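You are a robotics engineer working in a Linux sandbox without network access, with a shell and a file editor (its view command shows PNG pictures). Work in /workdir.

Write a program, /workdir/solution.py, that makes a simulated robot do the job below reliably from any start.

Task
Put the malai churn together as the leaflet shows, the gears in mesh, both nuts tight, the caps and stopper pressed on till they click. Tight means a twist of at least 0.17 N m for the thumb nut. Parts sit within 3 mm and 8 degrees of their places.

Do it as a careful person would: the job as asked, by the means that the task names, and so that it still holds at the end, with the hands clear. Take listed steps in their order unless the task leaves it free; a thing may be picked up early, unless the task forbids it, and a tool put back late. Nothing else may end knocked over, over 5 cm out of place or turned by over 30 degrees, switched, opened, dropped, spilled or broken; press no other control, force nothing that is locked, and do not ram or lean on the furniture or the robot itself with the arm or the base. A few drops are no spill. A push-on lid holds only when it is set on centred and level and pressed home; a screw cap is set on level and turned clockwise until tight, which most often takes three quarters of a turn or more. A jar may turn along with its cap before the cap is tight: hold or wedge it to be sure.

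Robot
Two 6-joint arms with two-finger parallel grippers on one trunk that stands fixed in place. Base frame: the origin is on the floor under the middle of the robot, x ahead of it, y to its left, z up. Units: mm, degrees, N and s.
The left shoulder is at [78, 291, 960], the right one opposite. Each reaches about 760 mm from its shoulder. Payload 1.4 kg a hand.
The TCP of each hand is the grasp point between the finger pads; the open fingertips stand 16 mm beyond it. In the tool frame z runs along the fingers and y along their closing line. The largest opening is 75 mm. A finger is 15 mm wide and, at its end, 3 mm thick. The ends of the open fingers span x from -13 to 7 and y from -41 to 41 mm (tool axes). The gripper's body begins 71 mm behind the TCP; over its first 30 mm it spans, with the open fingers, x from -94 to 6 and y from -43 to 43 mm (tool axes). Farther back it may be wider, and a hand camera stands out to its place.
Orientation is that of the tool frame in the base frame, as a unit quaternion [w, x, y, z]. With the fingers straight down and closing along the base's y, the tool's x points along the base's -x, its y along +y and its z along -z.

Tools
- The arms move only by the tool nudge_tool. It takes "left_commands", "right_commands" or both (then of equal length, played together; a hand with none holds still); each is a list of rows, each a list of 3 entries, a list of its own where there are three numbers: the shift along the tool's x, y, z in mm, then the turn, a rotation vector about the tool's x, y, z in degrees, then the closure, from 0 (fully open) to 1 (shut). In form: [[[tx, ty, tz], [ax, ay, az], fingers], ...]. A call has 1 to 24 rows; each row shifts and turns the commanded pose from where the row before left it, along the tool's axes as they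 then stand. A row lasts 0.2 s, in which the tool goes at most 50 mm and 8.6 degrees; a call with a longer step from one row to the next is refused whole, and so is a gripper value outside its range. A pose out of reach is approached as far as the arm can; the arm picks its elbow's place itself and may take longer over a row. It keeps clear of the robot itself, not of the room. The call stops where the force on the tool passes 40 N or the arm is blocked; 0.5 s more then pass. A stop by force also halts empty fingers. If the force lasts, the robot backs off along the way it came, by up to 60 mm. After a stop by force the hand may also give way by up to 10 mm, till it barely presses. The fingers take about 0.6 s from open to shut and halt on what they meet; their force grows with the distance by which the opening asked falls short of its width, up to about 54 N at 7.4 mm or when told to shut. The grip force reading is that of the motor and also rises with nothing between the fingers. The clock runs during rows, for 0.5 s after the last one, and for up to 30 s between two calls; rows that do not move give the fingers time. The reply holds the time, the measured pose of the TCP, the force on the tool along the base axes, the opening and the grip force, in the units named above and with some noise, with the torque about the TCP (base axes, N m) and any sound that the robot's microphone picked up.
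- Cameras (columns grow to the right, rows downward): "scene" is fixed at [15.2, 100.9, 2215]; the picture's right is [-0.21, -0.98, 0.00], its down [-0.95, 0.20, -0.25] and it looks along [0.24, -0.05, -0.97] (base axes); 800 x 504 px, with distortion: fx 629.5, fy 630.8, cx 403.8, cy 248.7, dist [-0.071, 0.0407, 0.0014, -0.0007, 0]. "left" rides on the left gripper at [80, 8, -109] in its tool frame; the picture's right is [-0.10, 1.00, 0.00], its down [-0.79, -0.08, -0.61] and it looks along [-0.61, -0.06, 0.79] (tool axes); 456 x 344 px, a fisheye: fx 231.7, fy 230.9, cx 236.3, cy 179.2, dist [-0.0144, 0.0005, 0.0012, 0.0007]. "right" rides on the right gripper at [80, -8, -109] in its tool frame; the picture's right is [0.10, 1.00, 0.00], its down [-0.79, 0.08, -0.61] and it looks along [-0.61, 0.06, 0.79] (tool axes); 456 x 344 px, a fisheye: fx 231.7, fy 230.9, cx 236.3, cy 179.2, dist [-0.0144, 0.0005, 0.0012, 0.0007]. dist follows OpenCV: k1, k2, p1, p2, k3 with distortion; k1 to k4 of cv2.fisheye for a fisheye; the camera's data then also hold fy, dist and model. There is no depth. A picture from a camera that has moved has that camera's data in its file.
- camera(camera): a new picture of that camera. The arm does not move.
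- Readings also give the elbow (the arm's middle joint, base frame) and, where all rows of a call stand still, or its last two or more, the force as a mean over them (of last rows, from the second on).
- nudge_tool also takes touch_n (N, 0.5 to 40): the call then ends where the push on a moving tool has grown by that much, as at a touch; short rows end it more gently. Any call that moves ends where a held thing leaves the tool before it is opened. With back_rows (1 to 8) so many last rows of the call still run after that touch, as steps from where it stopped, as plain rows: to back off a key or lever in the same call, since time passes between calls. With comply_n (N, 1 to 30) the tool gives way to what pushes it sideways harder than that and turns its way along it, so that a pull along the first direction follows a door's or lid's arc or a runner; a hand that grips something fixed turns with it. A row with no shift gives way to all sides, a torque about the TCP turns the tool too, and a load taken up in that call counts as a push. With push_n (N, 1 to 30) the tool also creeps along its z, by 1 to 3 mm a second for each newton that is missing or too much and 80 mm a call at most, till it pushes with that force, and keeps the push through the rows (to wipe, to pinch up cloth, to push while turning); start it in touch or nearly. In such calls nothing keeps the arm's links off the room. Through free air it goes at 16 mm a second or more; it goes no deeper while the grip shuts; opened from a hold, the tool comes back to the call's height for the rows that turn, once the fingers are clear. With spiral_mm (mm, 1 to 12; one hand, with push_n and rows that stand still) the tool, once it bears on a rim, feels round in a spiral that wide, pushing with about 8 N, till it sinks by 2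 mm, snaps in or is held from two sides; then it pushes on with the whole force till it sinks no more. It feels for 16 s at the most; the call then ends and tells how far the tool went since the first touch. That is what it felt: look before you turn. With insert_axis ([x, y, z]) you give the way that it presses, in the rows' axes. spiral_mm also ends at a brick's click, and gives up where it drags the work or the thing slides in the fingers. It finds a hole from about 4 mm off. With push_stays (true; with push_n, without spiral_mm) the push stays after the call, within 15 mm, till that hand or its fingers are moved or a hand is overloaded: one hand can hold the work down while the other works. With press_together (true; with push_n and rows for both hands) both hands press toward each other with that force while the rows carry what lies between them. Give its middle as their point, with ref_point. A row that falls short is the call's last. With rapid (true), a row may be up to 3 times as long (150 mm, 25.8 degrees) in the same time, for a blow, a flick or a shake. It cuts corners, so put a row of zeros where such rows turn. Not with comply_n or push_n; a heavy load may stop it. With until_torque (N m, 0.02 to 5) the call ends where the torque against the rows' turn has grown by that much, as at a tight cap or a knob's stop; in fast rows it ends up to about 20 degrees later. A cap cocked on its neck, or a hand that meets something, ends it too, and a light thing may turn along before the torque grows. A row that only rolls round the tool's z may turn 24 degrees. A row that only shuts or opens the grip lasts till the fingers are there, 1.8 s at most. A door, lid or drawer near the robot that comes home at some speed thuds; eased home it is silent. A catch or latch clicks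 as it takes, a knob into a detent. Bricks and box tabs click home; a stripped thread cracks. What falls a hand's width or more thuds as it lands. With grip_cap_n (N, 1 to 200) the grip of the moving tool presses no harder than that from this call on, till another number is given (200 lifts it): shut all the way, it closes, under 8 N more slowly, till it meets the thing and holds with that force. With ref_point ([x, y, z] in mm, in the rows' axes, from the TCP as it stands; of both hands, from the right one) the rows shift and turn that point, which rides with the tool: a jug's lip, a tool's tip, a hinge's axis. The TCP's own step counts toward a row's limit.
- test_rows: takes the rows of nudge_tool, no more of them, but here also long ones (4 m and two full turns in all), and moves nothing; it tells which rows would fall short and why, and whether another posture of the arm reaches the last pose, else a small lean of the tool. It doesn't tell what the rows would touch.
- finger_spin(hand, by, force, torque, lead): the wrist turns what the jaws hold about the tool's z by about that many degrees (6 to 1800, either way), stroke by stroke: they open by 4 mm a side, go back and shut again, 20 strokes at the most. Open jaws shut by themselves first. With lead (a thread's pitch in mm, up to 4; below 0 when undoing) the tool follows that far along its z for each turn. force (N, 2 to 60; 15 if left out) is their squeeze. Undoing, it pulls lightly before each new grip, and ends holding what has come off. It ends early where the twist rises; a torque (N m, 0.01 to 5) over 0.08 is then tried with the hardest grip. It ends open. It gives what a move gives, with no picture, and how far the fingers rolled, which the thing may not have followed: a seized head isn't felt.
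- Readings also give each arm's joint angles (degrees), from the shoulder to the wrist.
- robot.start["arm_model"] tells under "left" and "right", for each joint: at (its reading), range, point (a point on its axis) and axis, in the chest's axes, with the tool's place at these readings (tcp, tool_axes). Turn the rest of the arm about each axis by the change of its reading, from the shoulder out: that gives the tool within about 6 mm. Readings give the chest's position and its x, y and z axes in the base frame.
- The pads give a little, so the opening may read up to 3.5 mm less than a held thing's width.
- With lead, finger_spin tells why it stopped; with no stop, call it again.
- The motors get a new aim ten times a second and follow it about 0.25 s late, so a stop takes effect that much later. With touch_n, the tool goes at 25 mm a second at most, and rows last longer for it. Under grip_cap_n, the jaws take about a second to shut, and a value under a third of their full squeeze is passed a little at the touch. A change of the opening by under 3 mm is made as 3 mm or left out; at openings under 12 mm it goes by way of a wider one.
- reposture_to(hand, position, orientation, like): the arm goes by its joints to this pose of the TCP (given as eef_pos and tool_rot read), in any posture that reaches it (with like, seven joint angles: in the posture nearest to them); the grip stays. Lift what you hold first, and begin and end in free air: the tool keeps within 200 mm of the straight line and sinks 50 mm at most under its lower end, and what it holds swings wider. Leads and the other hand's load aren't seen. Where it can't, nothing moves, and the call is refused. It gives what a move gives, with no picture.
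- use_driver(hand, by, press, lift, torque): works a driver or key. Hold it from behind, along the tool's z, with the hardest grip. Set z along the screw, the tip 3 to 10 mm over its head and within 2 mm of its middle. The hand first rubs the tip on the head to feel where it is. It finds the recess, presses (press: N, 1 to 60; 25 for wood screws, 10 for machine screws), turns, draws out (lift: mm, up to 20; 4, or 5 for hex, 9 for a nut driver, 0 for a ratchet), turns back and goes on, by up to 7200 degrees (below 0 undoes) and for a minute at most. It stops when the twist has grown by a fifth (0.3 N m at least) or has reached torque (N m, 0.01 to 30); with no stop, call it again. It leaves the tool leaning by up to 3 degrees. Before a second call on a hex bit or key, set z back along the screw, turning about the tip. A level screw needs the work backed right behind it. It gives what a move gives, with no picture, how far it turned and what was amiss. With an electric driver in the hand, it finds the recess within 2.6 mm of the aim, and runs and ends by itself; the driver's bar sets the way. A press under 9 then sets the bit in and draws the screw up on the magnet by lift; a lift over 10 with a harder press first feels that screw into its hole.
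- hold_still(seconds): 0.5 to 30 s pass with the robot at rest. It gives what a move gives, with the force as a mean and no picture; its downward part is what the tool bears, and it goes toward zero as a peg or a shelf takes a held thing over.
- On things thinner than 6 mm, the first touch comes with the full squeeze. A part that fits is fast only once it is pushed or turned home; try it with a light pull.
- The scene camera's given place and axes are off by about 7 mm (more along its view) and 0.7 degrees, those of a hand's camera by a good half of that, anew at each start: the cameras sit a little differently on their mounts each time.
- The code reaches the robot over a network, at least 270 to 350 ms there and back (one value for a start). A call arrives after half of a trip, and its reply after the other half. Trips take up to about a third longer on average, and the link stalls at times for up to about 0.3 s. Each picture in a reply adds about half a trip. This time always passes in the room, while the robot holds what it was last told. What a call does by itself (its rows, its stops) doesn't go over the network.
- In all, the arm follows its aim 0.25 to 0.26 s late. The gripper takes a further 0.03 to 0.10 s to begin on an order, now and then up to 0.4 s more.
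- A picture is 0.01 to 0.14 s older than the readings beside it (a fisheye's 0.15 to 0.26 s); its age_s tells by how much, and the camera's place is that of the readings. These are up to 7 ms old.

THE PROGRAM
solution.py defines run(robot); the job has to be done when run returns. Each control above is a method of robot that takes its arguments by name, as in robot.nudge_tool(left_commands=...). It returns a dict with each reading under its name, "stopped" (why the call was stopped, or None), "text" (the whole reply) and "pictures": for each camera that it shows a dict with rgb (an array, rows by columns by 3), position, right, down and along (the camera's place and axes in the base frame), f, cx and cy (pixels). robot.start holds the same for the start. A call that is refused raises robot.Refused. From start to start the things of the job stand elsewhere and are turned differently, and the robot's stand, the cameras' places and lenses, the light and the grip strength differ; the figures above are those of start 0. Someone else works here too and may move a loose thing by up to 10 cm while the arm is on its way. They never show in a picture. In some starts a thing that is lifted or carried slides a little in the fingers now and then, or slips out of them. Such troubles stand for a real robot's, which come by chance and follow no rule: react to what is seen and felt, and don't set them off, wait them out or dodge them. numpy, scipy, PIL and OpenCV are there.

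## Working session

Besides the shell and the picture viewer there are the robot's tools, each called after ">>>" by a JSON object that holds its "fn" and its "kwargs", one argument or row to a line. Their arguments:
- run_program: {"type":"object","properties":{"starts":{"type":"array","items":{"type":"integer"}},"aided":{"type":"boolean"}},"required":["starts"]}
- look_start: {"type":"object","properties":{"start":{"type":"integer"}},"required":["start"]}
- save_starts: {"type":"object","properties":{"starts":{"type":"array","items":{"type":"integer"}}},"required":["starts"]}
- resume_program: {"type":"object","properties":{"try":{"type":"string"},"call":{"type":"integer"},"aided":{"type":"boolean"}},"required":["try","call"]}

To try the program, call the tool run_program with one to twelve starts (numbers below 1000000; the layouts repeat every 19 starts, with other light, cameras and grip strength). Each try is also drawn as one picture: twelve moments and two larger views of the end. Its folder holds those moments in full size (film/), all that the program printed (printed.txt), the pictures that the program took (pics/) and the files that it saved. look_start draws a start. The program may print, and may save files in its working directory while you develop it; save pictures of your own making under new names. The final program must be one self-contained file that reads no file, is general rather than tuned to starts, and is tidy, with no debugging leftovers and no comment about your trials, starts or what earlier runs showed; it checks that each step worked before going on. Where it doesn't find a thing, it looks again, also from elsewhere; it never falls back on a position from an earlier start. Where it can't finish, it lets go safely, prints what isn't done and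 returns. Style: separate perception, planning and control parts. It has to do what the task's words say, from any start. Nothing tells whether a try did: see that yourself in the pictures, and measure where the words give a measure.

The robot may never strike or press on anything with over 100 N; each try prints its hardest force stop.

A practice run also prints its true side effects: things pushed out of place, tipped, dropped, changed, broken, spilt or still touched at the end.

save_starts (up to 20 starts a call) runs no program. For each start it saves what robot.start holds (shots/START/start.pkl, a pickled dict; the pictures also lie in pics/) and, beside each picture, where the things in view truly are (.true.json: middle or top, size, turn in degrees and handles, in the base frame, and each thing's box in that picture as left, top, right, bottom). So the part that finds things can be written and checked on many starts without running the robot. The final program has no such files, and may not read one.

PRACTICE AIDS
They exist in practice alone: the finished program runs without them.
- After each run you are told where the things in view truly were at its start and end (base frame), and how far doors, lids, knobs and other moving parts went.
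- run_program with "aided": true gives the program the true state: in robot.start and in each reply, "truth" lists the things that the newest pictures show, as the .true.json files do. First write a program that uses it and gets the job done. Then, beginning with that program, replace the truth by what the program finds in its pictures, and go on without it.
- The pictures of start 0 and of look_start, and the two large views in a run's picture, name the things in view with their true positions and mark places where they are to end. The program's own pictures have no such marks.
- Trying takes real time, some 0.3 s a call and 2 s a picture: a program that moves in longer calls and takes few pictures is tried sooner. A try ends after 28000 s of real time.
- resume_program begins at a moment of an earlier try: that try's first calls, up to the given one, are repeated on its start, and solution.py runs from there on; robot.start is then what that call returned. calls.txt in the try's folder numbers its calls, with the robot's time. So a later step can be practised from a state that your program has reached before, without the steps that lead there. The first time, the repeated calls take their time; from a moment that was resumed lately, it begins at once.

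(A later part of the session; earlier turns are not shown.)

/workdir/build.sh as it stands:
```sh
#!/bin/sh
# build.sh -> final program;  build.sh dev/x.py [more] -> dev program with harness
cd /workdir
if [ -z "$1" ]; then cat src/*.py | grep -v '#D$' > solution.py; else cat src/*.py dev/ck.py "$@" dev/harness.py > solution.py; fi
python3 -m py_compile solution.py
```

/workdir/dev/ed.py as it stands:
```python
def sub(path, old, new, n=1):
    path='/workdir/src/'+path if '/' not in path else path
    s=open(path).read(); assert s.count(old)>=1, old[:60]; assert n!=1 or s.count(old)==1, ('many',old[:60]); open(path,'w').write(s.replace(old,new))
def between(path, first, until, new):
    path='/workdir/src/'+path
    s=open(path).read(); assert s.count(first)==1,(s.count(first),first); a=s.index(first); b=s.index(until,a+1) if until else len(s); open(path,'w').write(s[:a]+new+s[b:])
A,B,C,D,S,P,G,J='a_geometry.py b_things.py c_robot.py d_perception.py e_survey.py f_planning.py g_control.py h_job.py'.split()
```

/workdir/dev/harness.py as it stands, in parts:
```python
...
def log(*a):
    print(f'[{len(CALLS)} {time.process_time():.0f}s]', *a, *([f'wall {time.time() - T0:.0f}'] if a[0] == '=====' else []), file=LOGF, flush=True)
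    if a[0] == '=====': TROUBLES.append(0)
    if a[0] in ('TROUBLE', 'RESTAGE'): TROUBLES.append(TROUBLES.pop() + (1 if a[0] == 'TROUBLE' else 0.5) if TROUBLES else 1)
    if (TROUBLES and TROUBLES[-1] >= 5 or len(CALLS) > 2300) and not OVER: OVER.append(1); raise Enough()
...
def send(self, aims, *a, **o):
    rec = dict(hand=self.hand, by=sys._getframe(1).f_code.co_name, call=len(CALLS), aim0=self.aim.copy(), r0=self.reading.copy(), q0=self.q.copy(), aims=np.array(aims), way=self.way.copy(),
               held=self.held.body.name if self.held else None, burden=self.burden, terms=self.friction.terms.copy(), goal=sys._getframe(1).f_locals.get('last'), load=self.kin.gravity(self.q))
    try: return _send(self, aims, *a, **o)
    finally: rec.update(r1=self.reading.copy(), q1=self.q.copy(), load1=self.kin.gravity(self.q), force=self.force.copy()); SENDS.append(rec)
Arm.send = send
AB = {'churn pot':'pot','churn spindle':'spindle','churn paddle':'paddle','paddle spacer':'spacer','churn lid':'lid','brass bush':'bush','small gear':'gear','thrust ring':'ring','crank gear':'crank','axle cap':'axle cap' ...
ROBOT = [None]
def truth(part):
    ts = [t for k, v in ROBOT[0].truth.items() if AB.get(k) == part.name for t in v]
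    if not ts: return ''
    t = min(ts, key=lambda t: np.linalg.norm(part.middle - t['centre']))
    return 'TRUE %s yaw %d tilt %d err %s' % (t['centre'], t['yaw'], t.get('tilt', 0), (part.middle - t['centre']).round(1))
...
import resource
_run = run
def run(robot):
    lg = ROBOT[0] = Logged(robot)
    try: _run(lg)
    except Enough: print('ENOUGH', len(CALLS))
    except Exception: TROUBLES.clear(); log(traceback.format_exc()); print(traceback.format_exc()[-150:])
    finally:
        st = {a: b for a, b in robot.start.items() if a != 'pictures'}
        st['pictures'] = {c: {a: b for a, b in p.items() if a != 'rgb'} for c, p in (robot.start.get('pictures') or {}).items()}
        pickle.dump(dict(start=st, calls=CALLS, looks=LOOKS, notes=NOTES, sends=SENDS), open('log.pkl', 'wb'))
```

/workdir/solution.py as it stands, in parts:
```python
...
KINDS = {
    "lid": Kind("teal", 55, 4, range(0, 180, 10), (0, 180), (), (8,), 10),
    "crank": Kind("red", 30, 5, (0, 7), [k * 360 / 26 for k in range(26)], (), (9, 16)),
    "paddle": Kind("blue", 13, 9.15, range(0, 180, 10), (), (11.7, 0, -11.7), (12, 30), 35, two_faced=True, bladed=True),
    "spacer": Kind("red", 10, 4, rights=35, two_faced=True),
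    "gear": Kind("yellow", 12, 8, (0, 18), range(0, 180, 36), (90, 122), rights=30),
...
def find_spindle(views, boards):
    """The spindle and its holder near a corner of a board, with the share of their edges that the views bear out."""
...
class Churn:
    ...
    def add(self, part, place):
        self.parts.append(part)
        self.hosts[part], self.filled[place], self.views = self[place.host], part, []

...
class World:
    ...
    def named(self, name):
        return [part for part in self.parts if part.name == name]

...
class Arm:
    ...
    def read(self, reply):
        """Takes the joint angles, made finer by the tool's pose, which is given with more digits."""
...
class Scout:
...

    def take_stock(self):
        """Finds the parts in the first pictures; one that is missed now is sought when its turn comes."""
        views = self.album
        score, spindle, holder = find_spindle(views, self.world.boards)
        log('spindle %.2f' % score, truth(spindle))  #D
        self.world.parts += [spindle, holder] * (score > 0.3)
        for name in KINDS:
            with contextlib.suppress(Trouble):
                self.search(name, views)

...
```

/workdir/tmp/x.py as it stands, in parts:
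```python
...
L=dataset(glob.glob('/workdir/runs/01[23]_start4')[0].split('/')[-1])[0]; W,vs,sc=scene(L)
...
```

>>> {"fn": "run_program", "kwargs": {
  "starts": [12,18,17,26,25,20,22,27,28,29,34,19],
  "aided": true
}}

```text
start 12: the program ran to its end; ended at 96 s after 52 calls; force stops 0; side effects: none; picture: runs/026_start12/film.png
truly, at the start (base frame, mm): churn pot middle [363.0, 14.0, 792.0], turned -145.0 degrees; churn spindle middle [249.0, 200.0, 810.0], turned -92.0 degrees; churn paddle middle [211.0, 266.0, 759.0], turned -144.0 degrees; churn paddle middle [302.0, 308.0, 759.0], turned -92.0 degrees; paddle spacer middle [269.0, 415.0, 744.0], turned 89.0 degrees; churn lid middle [493.0, 318.0, 767.0], turned -134.0 degrees; brass bush middle [397.0, -363.0, 757.0], turned -119.0 degrees; small gear middle [455.0, -311.0, 759.0], turned 29.0 degrees; thrust ring middle [213.0, -369.0, 742.0], turned -158.0 degrees; crank gear middle [490.0, -229.0, 771.0], turned 30.0 degrees; axle cap middle [399.0, -307.0, 757.0], turned 101.0 degrees; spindle cap middle [235.0, -281.0, 757.0], turned 116.0 degrees; filler stopper middle [344.0, -286.0, 758.0], turned 66.0 degrees; thumb nut middle [278.0, -312.0, 757.0], turned 175.0 degrees; thumb nut middle [493.0, -369.0, 757.0], turned -46.0 degrees; gear board middle [366.0, -303.0, 745.0], turned -91.0 degrees
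truly, at the end (base frame, mm): churn pot middle [363.0, 14.0, 792.0], turned -145.0 degrees; churn spindle middle [249.0, 200.0, 810.0], turned -92.0 degrees; churn paddle middle [211.0, 266.0, 759.0], turned -144.0 degrees; churn paddle middle [302.0, 308.0, 759.0], turned -92.0 degrees; paddle spacer middle [269.0, 415.0, 744.0], turned 89.0 degrees; churn lid middle [493.0, 318.0, 767.0], turned -134.0 degrees; brass bush middle [397.0, -363.0, 757.0], turned -119.0 degrees; small gear middle [455.0, -311.0, 759.0], turned 29.0 degrees; thrust ring middle [213.0, -369.0, 742.0], turned -158.0 degrees; crank gear middle [490.0, -229.0, 771.0], turned 30.0 degrees; axle cap middle [399.0, -307.0, 757.0], turned 101.0 degrees; spindle cap middle [235.0, -281.0, 757.0], turned 116.0 degrees; filler stopper middle [344.0, -286.0, 758.0], turned 66.0 degrees; thumb nut middle [278.0, -312.0, 757.0], turned 175.0 degrees; thumb nut middle [493.0, -369.0, 757.0], turned -46.0 degrees; gear board middle [366.0, -303.0, 745.0], turned -91.0 degrees
Not fitted: spindle, paddle, spacer, paddle, lid, ring, bush, stopper, nut, nut, crank, gear, spindle cap, axle cap
 holder] * (score > 0.3)
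                        ~~~~~~~~~~~~~~~~~~^~~~~~~~~~~~~~~
TypeError: can't multiply sequence by non-int of type 'numpy.bool'

start 18: the program ran to its end; ended at 101 s after 52 calls; force stops 0; side effects: none; picture: runs/026_start18/film.png
truly, at the start (base frame, mm): churn pot middle [329.0, -29.0, 792.0], turned -48.0 degrees; churn spindle middle [267.0, 169.0, 810.0], turned -89.0 degrees; churn paddle middle [355.0, 346.0, 759.0], turned -16.0 degrees; churn paddle middle [193.0, 159.0, 751.0], turned 113.0 degrees; paddle spacer middle [523.0, 152.0, 744.0], turned 177.0 degrees; churn lid middle [412.0, 201.0, 769.0], turned 98.0 degrees; brass bush middle [271.0, -226.0, 757.0], turned -85.0 degrees; small gear middle [508.0, -236.0, 759.0], turned -118.0 degrees; thrust ring middle [234.0, -285.0, 751.0], turned 97.0 degrees; crank gear middle [506.0, -338.0, 771.0], turned 62.0 degrees; axle cap middle [422.0, -260.0, 757.0], turned 158.0 degrees; spindle cap middle [246.0, -343.0, 757.0], turned -171.0 degrees; filler stopper middle [297.0, -395.0, 758.0], turned 134.0 degrees; thumb nut middle [335.0, -341.0, 757.0], turned 176.0 degrees; thumb nut middle [286.0, -349.0, 757.0], turned 78.0 degrees; gear board middle [378.0, -298.0, 745.0], turned -85.0 degrees
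truly, at the end (base frame, mm): churn pot middle [329.0, -29.0, 792.0], turned -48.0 degrees; churn spindle middle [267.0, 169.0, 810.0], turned -89.0 degrees; churn paddle middle [355.0, 346.0, 759.0], turned -16.0 degrees; churn paddle middle [193.0, 159.0, 751.0], turned 113.0 degrees; paddle spacer middle [523.0, 152.0, 744.0], turned 177.0 degrees; churn lid middle [412.0, 201.0, 769.0], turned 98.0 degrees; brass bush middle [271.0, -226.0, 757.0], turned -85.0 degrees; small gear middle [508.0, -236.0, 759.0], turned -118.0 degrees; thrust ring middle [234.0, -285.0, 751.0], turned 97.0 degrees; crank gear middle [506.0, -338.0, 771.0], turned 62.0 degrees; axle cap middle [422.0, -260.0, 757.0], turned 158.0 degrees; spindle cap middle [246.0, -343.0, 757.0], turned -171.0 degrees; filler stopper middle [297.0, -395.0, 758.0], turned 134.0 degrees; thumb nut middle [335.0, -341.0, 757.0], turned 176.0 degrees; thumb nut middle [286.0, -349.0, 757.0], turned 78.0 degrees; gear board middle [378.0, -298.0, 745.0], turned -85.0 degrees
Not fitted: spindle, paddle, spacer, paddle, lid, ring, bush, stopper, nut, nut, crank, gear, spindle cap, axle cap
 holder] * (score > 0.3)
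                        ~~~~~~~~~~~~~~~~~~^~~~~~~~~~~~~~~
TypeError: can't multiply sequence by non-int of type 'numpy.bool'

start 17: the program ran to its end; ended at 99 s after 52 calls; force stops 0; side effects: none; picture: runs/026_start17/film.png
truly, at the start (base frame, mm): churn pot middle [251.0, 104.0, 792.0], turned -125.0 degrees; churn spindle middle [243.0, 377.0, 810.0], turned -80.0 degrees; churn paddle middle [188.0, 441.0, 759.0], turned 28.0 degrees; churn paddle middle [233.0, 560.0, 759.0], turned 126.0 degrees; paddle spacer middle [323.0, 348.0, 754.0], turned -94.0 degrees; churn lid middle [388.0, 530.0, 769.0], turned -166.0 degrees; brass bush middle [298.0, -166.0, 757.0], turned 61.0 degrees; small gear middle [331.0, -107.0, 759.0], turned -142.0 degrees; thrust ring middle [245.0, -77.0, 752.0], turned -72.0 degrees; crank gear middle [411.0, -132.0, 771.0], turned -139.0 degrees; axle cap middle [418.0, -215.0, 757.0], turned -91.0 degrees; spindle cap middle [167.0, -162.0, 747.0], turned -100.0 degrees; filler stopper middle [305.0, -216.0, 758.0], turned -95.0 degrees; thumb nut middle [257.0, -145.0, 757.0], turned -107.0 degrees; thumb nut middle [456.0, -250.0, 757.0], turned 39.0 degrees; gear board middle [340.0, -153.0, 745.0], turned -95.0 degrees
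truly, at the end (base frame, mm): churn pot middle [251.0, 104.0, 792.0], turned -125.0 degrees; churn spindle middle [243.0, 377.0, 810.0], turned -80.0 degrees; churn paddle middle [188.0, 441.0, 759.0], turned 28.0 degrees; churn paddle middle [233.0, 560.0, 759.0], turned 126.0 degrees; paddle spacer middle [323.0, 348.0, 754.0], turned -94.0 degrees; churn lid middle [388.0, 530.0, 769.0], turned -166.0 degrees; brass bush middle [298.0, -166.0, 757.0], turned 61.0 degrees; small gear middle [331.0, -107.0, 759.0], turned -142.0 degrees; thrust ring middle [245.0, -77.0, 752.0], turned -72.0 degrees; crank gear middle [411.0, -132.0, 771.0], turned -139.0 degrees; axle cap middle [418.0, -215.0, 757.0], turned -91.0 degrees; spindle cap middle [167.0, -162.0, 747.0], turned -100.0 degrees; filler stopper middle [305.0, -216.0, 758.0], turned -95.0 degrees; thumb nut middle [257.0, -145.0, 757.0], turned -107.0 degrees; thumb nut middle [456.0, -250.0, 757.0], turned 39.0 degrees; paddle board middle [320.0, 461.0, 754.0], turned -80.0 degrees
Not fitted: spindle, paddle, spacer, paddle, lid, ring, bush, stopper, nut, nut, crank, gear, spindle cap, axle cap
 holder] * (score > 0.3)
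                        ~~~~~~~~~~~~~~~~~~^~~~~~~~~~~~~~~
TypeError: can't multiply sequence by non-int of type 'numpy.bool'

start 26: the program ran to its end; ended at 100 s after 52 calls; force stops 0; side effects: none; picture: runs/026_start26/film.png
truly, at the start (base frame, mm): churn pot middle [457.0, -51.0, 792.0], turned 20.0 degrees; churn spindle middle [305.0, 169.0, 810.0], turned -92.0 degrees; churn paddle middle [280.0, 241.0, 759.0], turned -26.0 degrees; churn paddle middle [456.0, 123.0, 759.0], turned -166.0 degrees; paddle spacer middle [361.0, 198.0, 754.0], turned 69.0 degrees; churn lid middle [543.0, 294.0, 768.0], turned -21.0 degrees; brass bush middle [344.0, -412.0, 757.0], turned -159.0 degrees; small gear middle [264.0, -391.0, 749.0], turned 28.0 degrees; thrust ring middle [407.0, -424.0, 752.0], turned 144.0 degrees; crank gear middle [341.0, -274.0, 771.0], turned -171.0 degrees; axle cap middle [444.0, -344.0, 757.0], turned 15.0 degrees; spindle cap middle [374.0, -364.0, 757.0], turned 121.0 degrees; filler stopper middle [437.0, -287.0, 758.0], turned 91.0 degrees; thumb nut middle [543.0, -269.0, 757.0], turned 95.0 degrees; thumb nut middle [508.0, -315.0, 757.0], turned -77.0 degrees; gear board middle [441.0, -339.0, 745.0], turned -92.0 degrees
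truly, at the end (base frame, mm): churn pot middle [457.0, -51.0, 792.0], turned 20.0 degrees; churn spindle middle [305.0, 169.0, 810.0], turned -92.0 degrees; churn paddle middle [280.0, 241.0, 759.0], turned -26.0 degrees; churn paddle middle [456.0, 123.0, 759.0], turned -166.0 degrees; paddle spacer middle [361.0, 198.0, 754.0], turned 69.0 degrees; churn lid middle [543.0, 294.0, 768.0], turned -21.0 degrees; brass bush middle [344.0, -412.0, 757.0], turned -159.0 degrees; small gear middle [264.0, -391.0, 749.0], turned 28.0 degrees; thrust ring middle [407.0, -424.0, 752.0], turned 144.0 degrees; crank gear middle [341.0, -274.0, 771.0], turned -171.0 degrees; axle cap middle [444.0, -344.0, 757.0], turned 15.0 degrees; spindle cap middle [374.0, -364.0, 757.0], turned 121.0 degrees; filler stopper middle [437.0, -287.0, 758.0], turned 91.0 degrees; thumb nut middle [543.0, -269.0, 757.0], turned 95.0 degrees; thumb nut middle [508.0, -315.0, 757.0], turned -77.0 degrees; paddle board middle [397.0, 236.0, 754.0], turned -92.0 degrees
Not fitted: spindle, paddle, spacer, paddle, lid, ring, bush, stopper, nut, nut, crank, gear, spindle cap, axle cap
 holder] * (score > 0.3)
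                        ~~~~~~~~~~~~~~~~~~^~~~~~~~~~~~~~~
TypeError: can't multiply sequence by non-int of type 'numpy.bool'

start 25: the program ran to its end; ended at 98 s after 52 calls; force stops 0; side effects: none; picture: runs/026_start25/film.png
truly, at the start (base frame, mm): churn pot middle [398.0, 57.0, 792.0], turned -7.0 degrees; churn spindle middle [323.0, 270.0, 810.0], turned -98.0 degrees; churn paddle middle [293.0, 472.0, 758.0], turned -11.0 degrees; churn paddle middle [278.0, 393.0, 749.0], turned -103.0 degrees; paddle spacer middle [248.0, 247.0, 744.0], turned 96.0 degrees; churn lid middle [454.0, 418.0, 769.0], turned 163.0 degrees; brass bush middle [264.0, -157.0, 757.0], turned 60.0 degrees; small gear middle [397.0, -185.0, 759.0], turned -24.0 degrees; thrust ring middle [372.0, -182.0, 752.0], turned 98.0 degrees; crank gear middle [467.0, -177.0, 771.0], turned 89.0 degrees; axle cap middle [352.0, -245.0, 757.0], turned -28.0 degrees; spindle cap middle [353.0, -285.0, 757.0], turned -77.0 degrees; filler stopper middle [260.0, -297.0, 751.0], turned -29.0 degrees; thumb nut middle [469.0, -296.0, 757.0], turned 40.0 degrees; thumb nut middle [321.0, -188.0, 757.0], turned 174.0 degrees; gear board middle [406.0, -211.0, 745.0], turned -86.0 degrees
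truly, at the end (base frame, mm): churn pot middle [398.0, 57.0, 792.0], turned -7.0 degrees; churn spindle middle [323.0, 270.0, 810.0], turned -98.0 degrees; churn paddle middle [293.0, 472.0, 758.0], turned -11.0 degrees; churn paddle middle [278.0, 393.0, 749.0], turned -103.0 degrees; paddle spacer middle [248.0, 247.0, 744.0], turned 96.0 degrees; churn lid middle [454.0, 418.0, 769.0], turned 163.0 degrees; brass bush middle [264.0, -157.0, 757.0], turned 60.0 degrees; small gear middle [397.0, -185.0, 759.0], turned -24.0 degrees; thrust ring middle [372.0, -182.0, 752.0], turned 98.0 degrees; crank gear middle [467.0, -177.0, 771.0], turned 89.0 degrees; axle cap middle [352.0, -245.0, 757.0], turned -28.0 degrees; spindle cap middle [353.0, -285.0, 757.0], turned -77.0 degrees; filler stopper middle [260.0, -297.0, 751.0], turned -29.0 degrees; thumb nut middle [469.0, -296.0, 757.0], turned 40.0 degrees; thumb nut middle [321.0, -188.0, 757.0], turned 174.0 degrees; paddle board middle [422.0, 327.0, 754.0], turned -98.0 degrees
Not fitted: spindle, paddle, spacer, paddle, lid, ring, bush, stopper, nut, nut, crank, gear, spindle cap, axle cap
 holder] * (score > 0.3)
                        ~~~~~~~~~~~~~~~~~~^~~~~~~~~~~~~~~
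TypeError: can't multiply sequence by non-int of type 'numpy.bool'

start 20: the program ran to its end; ended at 99 s after 52 calls; force stops 0; side effects: none; picture: runs/026_start20/film.png
truly, at the start (base frame, mm): churn pot middle [385.0, -15.0, 792.0], turned -114.0 degrees; churn spindle middle [328.0, 204.0, 810.0], turned -91.0 degrees; churn paddle middle [342.0, 365.0, 759.0], turned 68.0 degrees; churn paddle middle [259.0, 358.0, 749.0], turned 94.0 degrees; paddle spacer middle [354.0, 239.0, 754.0], turned 47.0 degrees; churn lid middle [574.0, 319.0, 767.0], turned -79.0 degrees; brass bush middle [392.0, -272.0, 757.0], turned -78.0 degrees; small gear middle [314.0, -392.0, 759.0], turned 93.0 degrees; thrust ring middle [271.0, -330.0, 748.0], turned -165.0 degrees; crank gear middle [487.0, -255.0, 771.0], turned -90.0 degrees; axle cap middle [582.0, -226.0, 747.0], turned 60.0 degrees; spindle cap middle [474.0, -311.0, 757.0], turned 70.0 degrees; filler stopper middle [409.0, -332.0, 758.0], turned -175.0 degrees; thumb nut middle [528.0, -388.0, 757.0], turned 57.0 degrees; thumb nut middle [329.0, -334.0, 757.0], turned 76.0 degrees; gear board middle [417.0, -310.0, 745.0], turned -90.0 degrees
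truly, at the end (base frame, mm): churn pot middle [385.0, -15.0, 792.0], turned -114.0 degrees; churn spindle middle [328.0, 204.0, 810.0], turned -91.0 degrees; churn paddle middle [342.0, 365.0, 759.0], turned 68.0 degrees; churn paddle middle [259.0, 358.0, 749.0], turned 94.0 degrees; paddle spacer middle [354.0, 239.0, 754.0], turned 47.0 degrees; churn lid middle [574.0, 319.0, 767.0], turned -79.0 degrees; brass bush middle [392.0, -272.0, 757.0], turned -78.0 degrees; small gear middle [314.0, -392.0, 759.0], turned 93.0 degrees; thrust ring middle [271.0, -330.0, 748.0], turned -165.0 degrees; crank gear middle [487.0, -255.0, 771.0], turned -90.0 degrees; axle cap middle [582.0, -226.0, 747.0], turned 60.0 degrees; spindle cap middle [474.0, -311.0, 757.0], turned 70.0 degrees; filler stopper middle [409.0, -332.0, 758.0], turned -175.0 degrees; thumb nut middle [528.0, -388.0, 757.0], turned 57.0 degrees; thumb nut middle [329.0, -334.0, 757.0], turned 76.0 degrees; gear board middle [417.0, -310.0, 745.0], turned -90.0 degrees
Not fitted: spindle, paddle, spacer, paddle, lid, ring, bush, stopper, nut, nut, crank, gear, spindle cap, axle cap
 holder] * (score > 0.3)
                        ~~~~~~~~~~~~~~~~~~^~~~~~~~~~~~~~~
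TypeError: can't multiply sequence by non-int of type 'numpy.bool'

start 22: the program ran to its end; ended at 98 s after 52 calls; force stops 0; side effects: none; picture: runs/026_start22/film.png
truly, at the start (base frame, mm): churn pot middle [486.0, 119.0, 792.0], turned -28.0 degrees; churn spindle middle [373.0, 361.0, 810.0], turned -92.0 degrees; churn paddle middle [300.0, 459.0, 751.0], turned 80.0 degrees; churn paddle middle [438.0, 575.0, 751.0], turned -141.0 degrees; paddle spacer middle [334.0, 276.0, 744.0], turned 168.0 degrees; churn lid middle [553.0, 343.0, 769.0], turned -171.0 degrees; brass bush middle [469.0, -152.0, 757.0], turned -10.0 degrees; small gear middle [421.0, -65.0, 759.0], turned 61.0 degrees; thrust ring middle [423.0, -177.0, 752.0], turned 71.0 degrees; crank gear middle [317.0, -130.0, 769.0], turned 94.0 degrees; axle cap middle [600.0, -102.0, 757.0], turned -104.0 degrees; spindle cap middle [387.0, -182.0, 757.0], turned 5.0 degrees; filler stopper middle [391.0, -241.0, 758.0], turned 149.0 degrees; thumb nut middle [389.0, -140.0, 757.0], turned -27.0 degrees; thumb nut middle [601.0, -250.0, 757.0], turned -41.0 degrees; gear board middle [467.0, -160.0, 745.0], turned -90.0 degrees
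truly, at the end (base frame, mm): churn pot middle [486.0, 119.0, 792.0], turned -28.0 degrees; churn spindle middle [373.0, 361.0, 810.0], turned -92.0 degrees; churn paddle middle [300.0, 459.0, 751.0], turned 80.0 degrees; churn paddle middle [438.0, 575.0, 751.0], turned -141.0 degrees; paddle spacer middle [334.0, 276.0, 744.0], turned 168.0 degrees; churn lid middle [553.0, 343.0, 769.0], turned -171.0 degrees; brass bush middle [469.0, -152.0, 757.0], turned -10.0 degrees; small gear middle [421.0, -65.0, 759.0], turned 61.0 degrees; thrust ring middle [423.0, -177.0, 752.0], turned 71.0 degrees; crank gear middle [317.0, -130.0, 769.0], turned 94.0 degrees; axle cap middle [600.0, -102.0, 757.0], turned -104.0 degrees; spindle cap middle [387.0, -182.0, 757.0], turned 5.0 degrees; filler stopper middle [391.0, -241.0, 758.0], turned 149.0 degrees; thumb nut middle [389.0, -140.0, 757.0], turned -27.0 degrees; thumb nut middle [601.0, -250.0, 757.0], turned -41.0 degrees; paddle board middle [465.0, 428.0, 754.0], turned -92.0 degrees
Not fitted: spindle, paddle, spacer, paddle, lid, ring, bush, stopper, nut, nut, crank, gear, spindle cap, axle cap
 holder] * (score > 0.3)
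                        ~~~~~~~~~~~~~~~~~~^~~~~~~~~~~~~~~
TypeError: can't multiply sequence by non-int of type 'numpy.bool'

start 27: the program ran to its end; ended at 100 s after 52 calls; force stops 0; side effects: none; picture: runs/026_start27/film.png
truly, at the start (base frame, mm): churn pot middle [393.0, 57.0, 792.0], turned 23.0 degrees; churn spindle middle [315.0, 278.0, 810.0], turned -102.0 degrees; churn paddle middle [282.0, 313.0, 759.0], turned 77.0 degrees; churn paddle middle [386.0, 376.0, 759.0], turned -102.0 degrees; paddle spacer middle [620.0, 115.0, 744.0], turned 124.0 degrees; churn lid middle [529.0, 327.0, 769.0], turned -171.0 degrees; brass bush middle [261.0, -318.0, 751.0], turned 88.0 degrees; small gear middle [357.0, -302.0, 759.0], turned -98.0 degrees; thrust ring middle [363.0, -180.0, 752.0], turned 161.0 degrees; crank gear middle [457.0, -244.0, 771.0], turned -161.0 degrees; axle cap middle [386.0, -355.0, 757.0], turned 141.0 degrees; spindle cap middle [523.0, -206.0, 757.0], turned 92.0 degrees; filler stopper middle [561.0, -304.0, 752.0], turned 60.0 degrees; thumb nut middle [275.0, -244.0, 757.0], turned 162.0 degrees; thumb nut middle [534.0, -243.0, 757.0], turned -180.0 degrees; gear board middle [410.0, -272.0, 745.0], turned -88.0 degrees
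truly, at the end (base frame, mm): churn pot middle [393.0, 57.0, 792.0], turned 23.0 degrees; churn spindle middle [315.0, 278.0, 810.0], turned -102.0 degrees; churn paddle middle [282.0, 313.0, 759.0], turned 77.0 degrees; churn paddle middle [386.0, 376.0, 759.0], turned -102.0 degrees; paddle spacer middle [620.0, 115.0, 744.0], turned 124.0 degrees; churn lid middle [529.0, 327.0, 769.0], turned -171.0 degrees; brass bush middle [261.0, -318.0, 751.0], turned 88.0 degrees; small gear middle [357.0, -302.0, 759.0], turned -98.0 degrees; thrust ring middle [363.0, -180.0, 752.0], turned 161.0 degrees; crank gear middle [457.0, -244.0, 771.0], turned -161.0 degrees; axle cap middle [386.0, -355.0, 757.0], turned 141.0 degrees; spindle cap middle [523.0, -206.0, 757.0], turned 92.0 degrees; filler stopper middle [561.0, -304.0, 752.0], turned 60.0 degrees; thumb nut middle [275.0, -244.0, 757.0], turned 162.0 degrees; thumb nut middle [534.0, -243.0, 757.0], turned -180.0 degrees; paddle board middle [418.0, 329.0, 754.0], turned -102.0 degrees
Not fitted: spindle, paddle, spacer, paddle, lid, ring, bush, stopper, nut, nut, crank, gear, spindle cap, axle cap
 holder] * (score > 0.3)
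                        ~~~~~~~~~~~~~~~~~~^~~~~~~~~~~~~~~
TypeError: can't multiply sequence by non-int of type 'numpy.bool'

start 28: the program ran to its end; ended at 97 s after 52 calls; force stops 0; side effects: none; picture: runs/026_start28/film.png
truly, at the start (base frame, mm): churn pot middle [431.0, 4.0, 792.0], turned 35.0 degrees; churn spindle middle [390.0, 237.0, 810.0], turned -87.0 degrees; churn paddle middle [331.0, 175.0, 749.0], turned 108.0 degrees; churn paddle middle [447.0, 223.0, 759.0], turned 121.0 degrees; paddle spacer middle [308.0, 386.0, 744.0], turned 20.0 degrees; churn lid middle [621.0, 363.0, 768.0], turned 132.0 degrees; brass bush middle [570.0, -274.0, 757.0], turned -39.0 degrees; small gear middle [473.0, -194.0, 759.0], turned -69.0 degrees; thrust ring middle [435.0, -354.0, 752.0], turned 169.0 degrees; crank gear middle [590.0, -173.0, 771.0], turned 147.0 degrees; axle cap middle [313.0, -163.0, 749.0], turned 92.0 degrees; spindle cap middle [312.0, -222.0, 747.0], turned -50.0 degrees; filler stopper middle [420.0, -244.0, 758.0], turned -102.0 degrees; thumb nut middle [359.0, -350.0, 757.0], turned 0.0 degrees; thumb nut middle [437.0, -306.0, 757.0], turned -142.0 degrees; gear board middle [467.0, -260.0, 745.0], turned -90.0 degrees
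truly, at the end (base frame, mm): churn pot middle [431.0, 4.0, 792.0], turned 35.0 degrees; churn spindle middle [390.0, 237.0, 810.0], turned -87.0 degrees; churn paddle middle [331.0, 175.0, 749.0], turned 108.0 degrees; churn paddle middle [447.0, 223.0, 759.0], turned 121.0 degrees; paddle spacer middle [308.0, 386.0, 744.0], turned 20.0 degrees; churn lid middle [621.0, 363.0, 768.0], turned 132.0 degrees; brass bush middle [570.0, -274.0, 757.0], turned -39.0 degrees; small gear middle [473.0, -194.0, 759.0], turned -69.0 degrees; thrust ring middle [435.0, -354.0, 752.0], turned 169.0 degrees; crank gear middle [590.0, -173.0, 771.0], turned 147.0 degrees; axle cap middle [313.0, -163.0, 749.0], turned 92.0 degrees; spindle cap middle [312.0, -222.0, 747.0], turned -50.0 degrees; filler stopper middle [420.0, -244.0, 758.0], turned -102.0 degrees; thumb nut middle [359.0, -350.0, 757.0], turned 0.0 degrees; thumb nut middle [437.0, -306.0, 757.0], turned -142.0 degrees; gear board middle [467.0, -260.0, 745.0], turned -90.0 degrees
Not fitted: spindle, paddle, spacer, paddle, lid, ring, bush, stopper, nut, nut, crank, gear, spindle cap, axle cap
 holder] * (score > 0.3)
                        ~~~~~~~~~~~~~~~~~~^~~~~~~~~~~~~~~
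TypeError: can't multiply sequence by non-int of type 'numpy.bool'

start 29: the program ran to its end; ended at 98 s after 52 calls; force stops 0; side effects: none; picture: runs/026_start29/film.png
truly, at the start (base frame, mm): churn pot middle [379.0, -3.0, 792.0], turned 5.0 degrees; churn spindle middle [277.0, 250.0, 810.0], turned -90.0 degrees; churn paddle middle [429.0, 424.0, 759.0], turned 65.0 degrees; churn paddle middle [194.0, 294.0, 751.0], turned 100.0 degrees; paddle spacer middle [265.0, 189.0, 750.0], turned -131.0 degrees; churn lid middle [395.0, 245.0, 769.0], turned -62.0 degrees; brass bush middle [378.0, -203.0, 757.0], turned 108.0 degrees; small gear middle [221.0, -293.0, 759.0], turned 70.0 degrees; thrust ring middle [383.0, -300.0, 752.0], turned 67.0 degrees; crank gear middle [460.0, -202.0, 771.0], turned 61.0 degrees; axle cap middle [400.0, -347.0, 757.0], turned -19.0 degrees; spindle cap middle [506.0, -293.0, 747.0], turned -158.0 degrees; filler stopper middle [370.0, -255.0, 758.0], turned 1.0 degrees; thumb nut middle [232.0, -355.0, 757.0], turned -94.0 degrees; thumb nut middle [297.0, -334.0, 757.0], turned -21.0 degrees; gear board middle [339.0, -288.0, 745.0], turned -92.0 degrees
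truly, at the end (base frame, mm): churn pot middle [379.0, -3.0, 792.0], turned 5.0 degrees; churn spindle middle [277.0, 250.0, 810.0], turned -90.0 degrees; churn paddle middle [429.0, 424.0, 759.0], turned 65.0 degrees; churn paddle middle [194.0, 294.0, 751.0], turned 100.0 degrees; paddle spacer middle [265.0, 189.0, 750.0], turned -131.0 degrees; churn lid middle [395.0, 245.0, 769.0], turned -62.0 degrees; brass bush middle [378.0, -203.0, 757.0], turned 108.0 degrees; small gear middle [221.0, -293.0, 759.0], turned 70.0 degrees; thrust ring middle [383.0, -300.0, 752.0], turned 67.0 degrees; crank gear middle [460.0, -202.0, 771.0], turned 61.0 degrees; axle cap middle [400.0, -347.0, 757.0], turned -19.0 degrees; spindle cap middle [506.0, -293.0, 747.0], turned -158.0 degrees; filler stopper middle [370.0, -255.0, 758.0], turned 1.0 degrees; thumb nut middle [232.0, -355.0, 757.0], turned -94.0 degrees; thumb nut middle [297.0, -334.0, 757.0], turned -21.0 degrees; gear board middle [339.0, -288.0, 745.0], turned -92.0 degrees
Not fitted: spindle, paddle, spacer, paddle, lid, ring, bush, stopper, nut, nut, crank, gear, spindle cap, axle cap
 holder] * (score > 0.3)
                        ~~~~~~~~~~~~~~~~~~^~~~~~~~~~~~~~~
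TypeError: can't multiply sequence by non-int of type 'numpy.bool'

start 34: the program ran to its end; ended at 100 s after 52 calls; force stops 0; side effects: none; picture: runs/026_start34/film.png
truly, at the start (base frame, mm): churn pot middle [427.0, -53.0, 792.0], turned -175.0 degrees; churn spindle middle [327.0, 150.0, 810.0], turned -90.0 degrees; churn paddle middle [388.0, 157.0, 759.0], turned 71.0 degrees; churn paddle middle [257.0, 315.0, 749.0], turned 113.0 degrees; paddle spacer middle [258.0, 222.0, 744.0], turned 162.0 degrees; churn lid middle [390.0, 356.0, 767.0], turned 175.0 degrees; brass bush middle [262.0, -311.0, 747.0], turned -175.0 degrees; small gear middle [402.0, -447.0, 759.0], turned -119.0 degrees; thrust ring middle [345.0, -369.0, 752.0], turned -48.0 degrees; crank gear middle [454.0, -335.0, 771.0], turned -9.0 degrees; axle cap middle [236.0, -433.0, 749.0], turned -103.0 degrees; spindle cap middle [288.0, -395.0, 757.0], turned -142.0 degrees; filler stopper middle [544.0, -317.0, 758.0], turned 90.0 degrees; thumb nut middle [268.0, -366.0, 752.0], turned 91.0 degrees; thumb nut middle [527.0, -371.0, 757.0], turned 84.0 degrees; gear board middle [420.0, -364.0, 745.0], turned -88.0 degrees
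truly, at the end (base frame, mm): churn pot middle [427.0, -53.0, 792.0], turned -175.0 degrees; churn spindle middle [327.0, 150.0, 810.0], turned -90.0 degrees; churn paddle middle [388.0, 157.0, 759.0], turned 71.0 degrees; churn paddle middle [257.0, 315.0, 749.0], turned 113.0 degrees; paddle spacer middle [258.0, 222.0, 744.0], turned 162.0 degrees; churn lid middle [390.0, 356.0, 767.0], turned 175.0 degrees; brass bush middle [262.0, -311.0, 747.0], turned -175.0 degrees; small gear middle [402.0, -447.0, 759.0], turned -119.0 degrees; thrust ring middle [345.0, -369.0, 752.0], turned -48.0 degrees; crank gear middle [454.0, -335.0, 771.0], turned -9.0 degrees; axle cap middle [236.0, -433.0, 749.0], turned -103.0 degrees; spindle cap middle [288.0, -395.0, 757.0], turned -142.0 degrees; filler stopper middle [544.0, -317.0, 758.0], turned 90.0 degrees; thumb nut middle [268.0, -366.0, 752.0], turned 91.0 degrees; thumb nut middle [527.0, -371.0, 757.0], turned 84.0 degrees; gear board middle [420.0, -364.0, 745.0], turned -88.0 degrees
Not fitted: spindle, paddle, spacer, paddle, lid, ring, bush, stopper, nut, nut, crank, gear, spindle cap, axle cap
 holder] * (score > 0.3)
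                        ~~~~~~~~~~~~~~~~~~^~~~~~~~~~~~~~~
TypeError: can't multiply sequence by non-int of type 'numpy.bool'

start 19: the program ran to its end; ended at 97 s after 52 calls; force stops 0; side effects: none; picture: runs/026_start19/film.png
truly, at the start (base frame, mm): churn pot middle [466.0, 73.0, 792.0], turned 178.0 degrees; churn spindle middle [370.0, 305.0, 810.0], turned -99.0 degrees; churn paddle middle [317.0, 383.0, 751.0], turned -140.0 degrees; churn paddle middle [323.0, 510.0, 751.0], turned -102.0 degrees; churn lid middle [555.0, 441.0, 769.0], turned 140.0 degrees; brass bush middle [470.0, -218.0, 757.0], turned -141.0 degrees; small gear middle [319.0, -231.0, 755.0], turned 2.0 degrees; thrust ring middle [517.0, -281.0, 752.0], turned -73.0 degrees; crank gear middle [481.0, -139.0, 771.0], turned -35.0 degrees; axle cap middle [412.0, -178.0, 757.0], turned 89.0 degrees; spindle cap middle [311.0, -189.0, 747.0], turned 47.0 degrees; filler stopper middle [580.0, -266.0, 758.0], turned -159.0 degrees; thumb nut middle [396.0, -268.0, 757.0], turned -164.0 degrees; thumb nut middle [604.0, -131.0, 757.0], turned -16.0 degrees; paddle board middle [470.0, 361.0, 754.0], turned -99.0 degrees; gear board middle [467.0, -210.0, 745.0], turned -90.0 degrees
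truly, at the end (base frame, mm): churn pot middle [466.0, 73.0, 792.0], turned 178.0 degrees; churn spindle middle [370.0, 305.0, 810.0], turned -99.0 degrees; churn paddle middle [317.0, 383.0, 751.0], turned -140.0 degrees; churn paddle middle [323.0, 510.0, 751.0], turned -102.0 degrees; paddle spacer middle [464.0, 241.0, 754.0], turned 150.0 degrees; churn lid middle [555.0, 441.0, 769.0], turned 140.0 degrees; brass bush middle [470.0, -218.0, 757.0], turned -141.0 degrees; small gear middle [319.0, -231.0, 755.0], turned 2.0 degrees; thrust ring middle [517.0, -281.0, 752.0], turned -73.0 degrees; crank gear middle [481.0, -139.0, 771.0], turned -35.0 degrees; axle cap middle [412.0, -178.0, 757.0], turned 89.0 degrees; spindle cap middle [311.0, -189.0, 747.0], turned 47.0 degrees; filler stopper middle [580.0, -266.0, 758.0], turned -159.0 degrees; thumb nut middle [396.0, -268.0, 757.0], turned -164.0 degrees; thumb nut middle [604.0, -131.0, 757.0], turned -16.0 degrees; paddle board middle [470.0, 361.0, 754.0], turned -99.0 degrees
Not fitted: spindle, paddle, spacer, paddle, lid, ring, bush, stopper, nut, nut, crank, gear, spindle cap, axle cap
 holder] * (score > 0.3)
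                        ~~~~~~~~~~~~~~~~~~^~~~~~~~~~~~~~~
TypeError: can't multiply sequence by non-int of type 'numpy.bool'
```

```bash
cd /workdir && python3 --version; grep -n '\] \* [a-z(]' src/*.py | cut -c1-170 | grep -v "np\.\|@" | head -20; head -3 runs/026_start12/log.txt; tail -12 runs/026_start12/log.txt | cut -c1-160
```

```text
Python 3.13.15
src/a_geometry.py:235:            hit[hit] = self.contains(P[hit, None] + t[..., None] * d[hit, None]).any(1)
src/b_things.py:123:                    cost = (9 - reach + abs(offset)) / 3 + 8 * abs(closing[1] * closing[2])
src/c_robot.py:91:        return (arm[:, 0] * axes[:, 1] - arm[:, 1] * axes[:, 0]) * 9.81e-3
src/d_perception.py:163:        grid = self.uv[:, None] + steps[:, None] * self.normals[:, None]
src/d_perception.py:178:        self.strengths = peak[i, k] * b * b / (b * b + 10 ** 2)
src/e_survey.py:293:        axes = [closing] + [twin.T[:3, 2]] * (not is_round(held.body))
src/h_job.py:67:        self.world.parts += [spindle, holder] * (score > 0.3)
src/h_job.py:307:        churn, within = self.churn, place.mouths[k][2] * (1 if place.mouths[k] is place.mouths[-1] else 1.5)
[9 1s] mount 0.8922474762162986
[17 1s] mount 0.8209927413173941
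[52 6s] bearings 0.69 0.61 TRUE [363.0, 14.0, 792.0] yaw -145 tilt 0 err [-1.  -0.3  0.5] 175.0 -630.0
         ~~~~^^^^
  File "solution.py", line 2799, in run
    if job.begin():
       ~~~~~~~~~^^
  File "solution.py", line 2672, in begin
    self.scout.take_stock()
    ~~~~~~~~~~~~~~~~~~~~~^^
  File "solution.py", line 2187, in take_stock
    self.world.parts += [spindle, holder] * (score > 0.3)
                        ~~~~~~~~~~~~~~~~~~^~~~~~~~~~~~~~~
TypeError: can't multiply sequence by non-int of type 'numpy.bool'
```

```bash
cd /workdir && cat > /tmp/e7.py <<'E'
exec(open('/workdir/dev/ed.py').read())
sub(J, '''        score, spindle, holder = find_spindle(views, self.world.boards)
        log('spindle %.2f' % score, truth(spindle))  #D
        self.world.parts += [spindle, holder] * (score > 0.3)
        for name in KINDS:''', '''        self.spot_spindle(views)
        for name in KINDS:''')
sub(J, '''    def take_stock(self):''', '''    def spot_spindle(self, views):
        score, spindle, holder = find_spindle(views, self.world.boards)
        log('spindle %.2f' % score, truth(spindle))  #D
        if score > 0.3:
            self.world.parts += [body for body in (spindle, holder) if not self.world.named(body.name)]

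    def take_stock(self):''')
sub(J, '''            score, spindle, holder = find_spindle(views, self.world.boards)
            self.world.parts += [body for body in (spindle, holder) if score > 0.3 and not self.world.named(body.name)]
''', '''            self.spot_spindle(views)
''')
s=open('/workdir/dev/harness.py').read()
s=s.replace('''_run = run
def run(robot):
''','''_run = run
HIT = set()
def _line(code, n):
    if code.co_filename == run.__code__.co_filename: HIT.add((code.co_qualname, n))
    return sys.monitoring.DISABLE
def run(robot):
    try: sys.monitoring.use_tool_id(3, 'cov'); sys.monitoring.register_callback(3, sys.monitoring.events.LINE, _line); sys.monitoring.set_events(3, sys.monitoring.events.LINE)
    except Exception as e: print('no cov', e)
''').replace('''    finally:
        st =''','''    finally:
        pickle.dump(HIT, open('cov.pkl', 'wb'))
        st =''')
open('/workdir/dev/harness.py','w').write(s)
E
python3 /tmp/e7.py && ./build.sh dev/none.py && cat > dev/replay.py <<'E'
"""smoke test: feeds solution.py the logged replies of a run, whatever it asks"""
import sys, os, glob, pickle, cv2, types
d=glob.glob('/workdir/runs/'+sys.argv[1]+'*')[0]; L=pickle.load(open(d+'/log.pkl','rb'))
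files=sorted((f for f in glob.glob(d+'/pics/*.png') if not f.split('/')[-1].startswith('000')), key=lambda f:int(f.split('/')[-1].split('_')[0]))
class Done(BaseException): pass
class R:
    class Refused(Exception): pass
    start=L['start']; k=0; p=0
    def __getattr__(s,name):
        def f(**kw):
            if R.k>=len(L['calls']) or L['calls'][R.k][0]!=name: raise Done()
            r=dict(L['calls'][R.k][2]); r.setdefault('text',''); R.k+=1
            if name=='camera':
                r['pictures']={c:dict(p,rgb=cv2.imread(files[R.p])[...,::-1].copy()) for c,p in r['pictures'].items()}; R.p+=1
            return r
        return f
os.makedirs('/workdir/tmp/replay',exist_ok=True); os.chdir('/workdir/tmp/replay')
m=types.ModuleType('solution'); sys.modules['solution']=m; exec(compile(open('/workdir/solution.py').read(),'solution.py','exec'),m.__dict__)
try: m.run(R())
except Done: print('replayed',R.k,'of',len(L['calls']))
E
python3 dev/replay.py 025_start16 2>&1 | tail -5; tail -4 tmp/replay/log.txt | cut -c1-150; ls tmp/replay | head -5
```

```text
replayed 250 of 959
[249 44s] CHECK spacer 1 0.60 0.70 [ 0.04 -0.01] [-0.76 -0.76  2.28 -8.86  5.59 -0.39] TRUE [356.0, 2.0, 793.0] yaw -131 tilt 3 err [0.7 0.4 0.2]
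[249 44s] PLACED spacer  TRUE [356.0, 2.0, 793.0] yaw -131 tilt 3 err [0.7 0.4 0.2]
[249 44s] ===== paddle ck_249 rss 306 wall 42
[249 45s] RESTAGE paddle tilt 10 -> 0 score 17.9 [405. 345. 750.] cost 0.0 graze 0.0
ck_143.pkl
ck_188.pkl
ck_217.pkl
ck_249.pkl
cov.pkl
```

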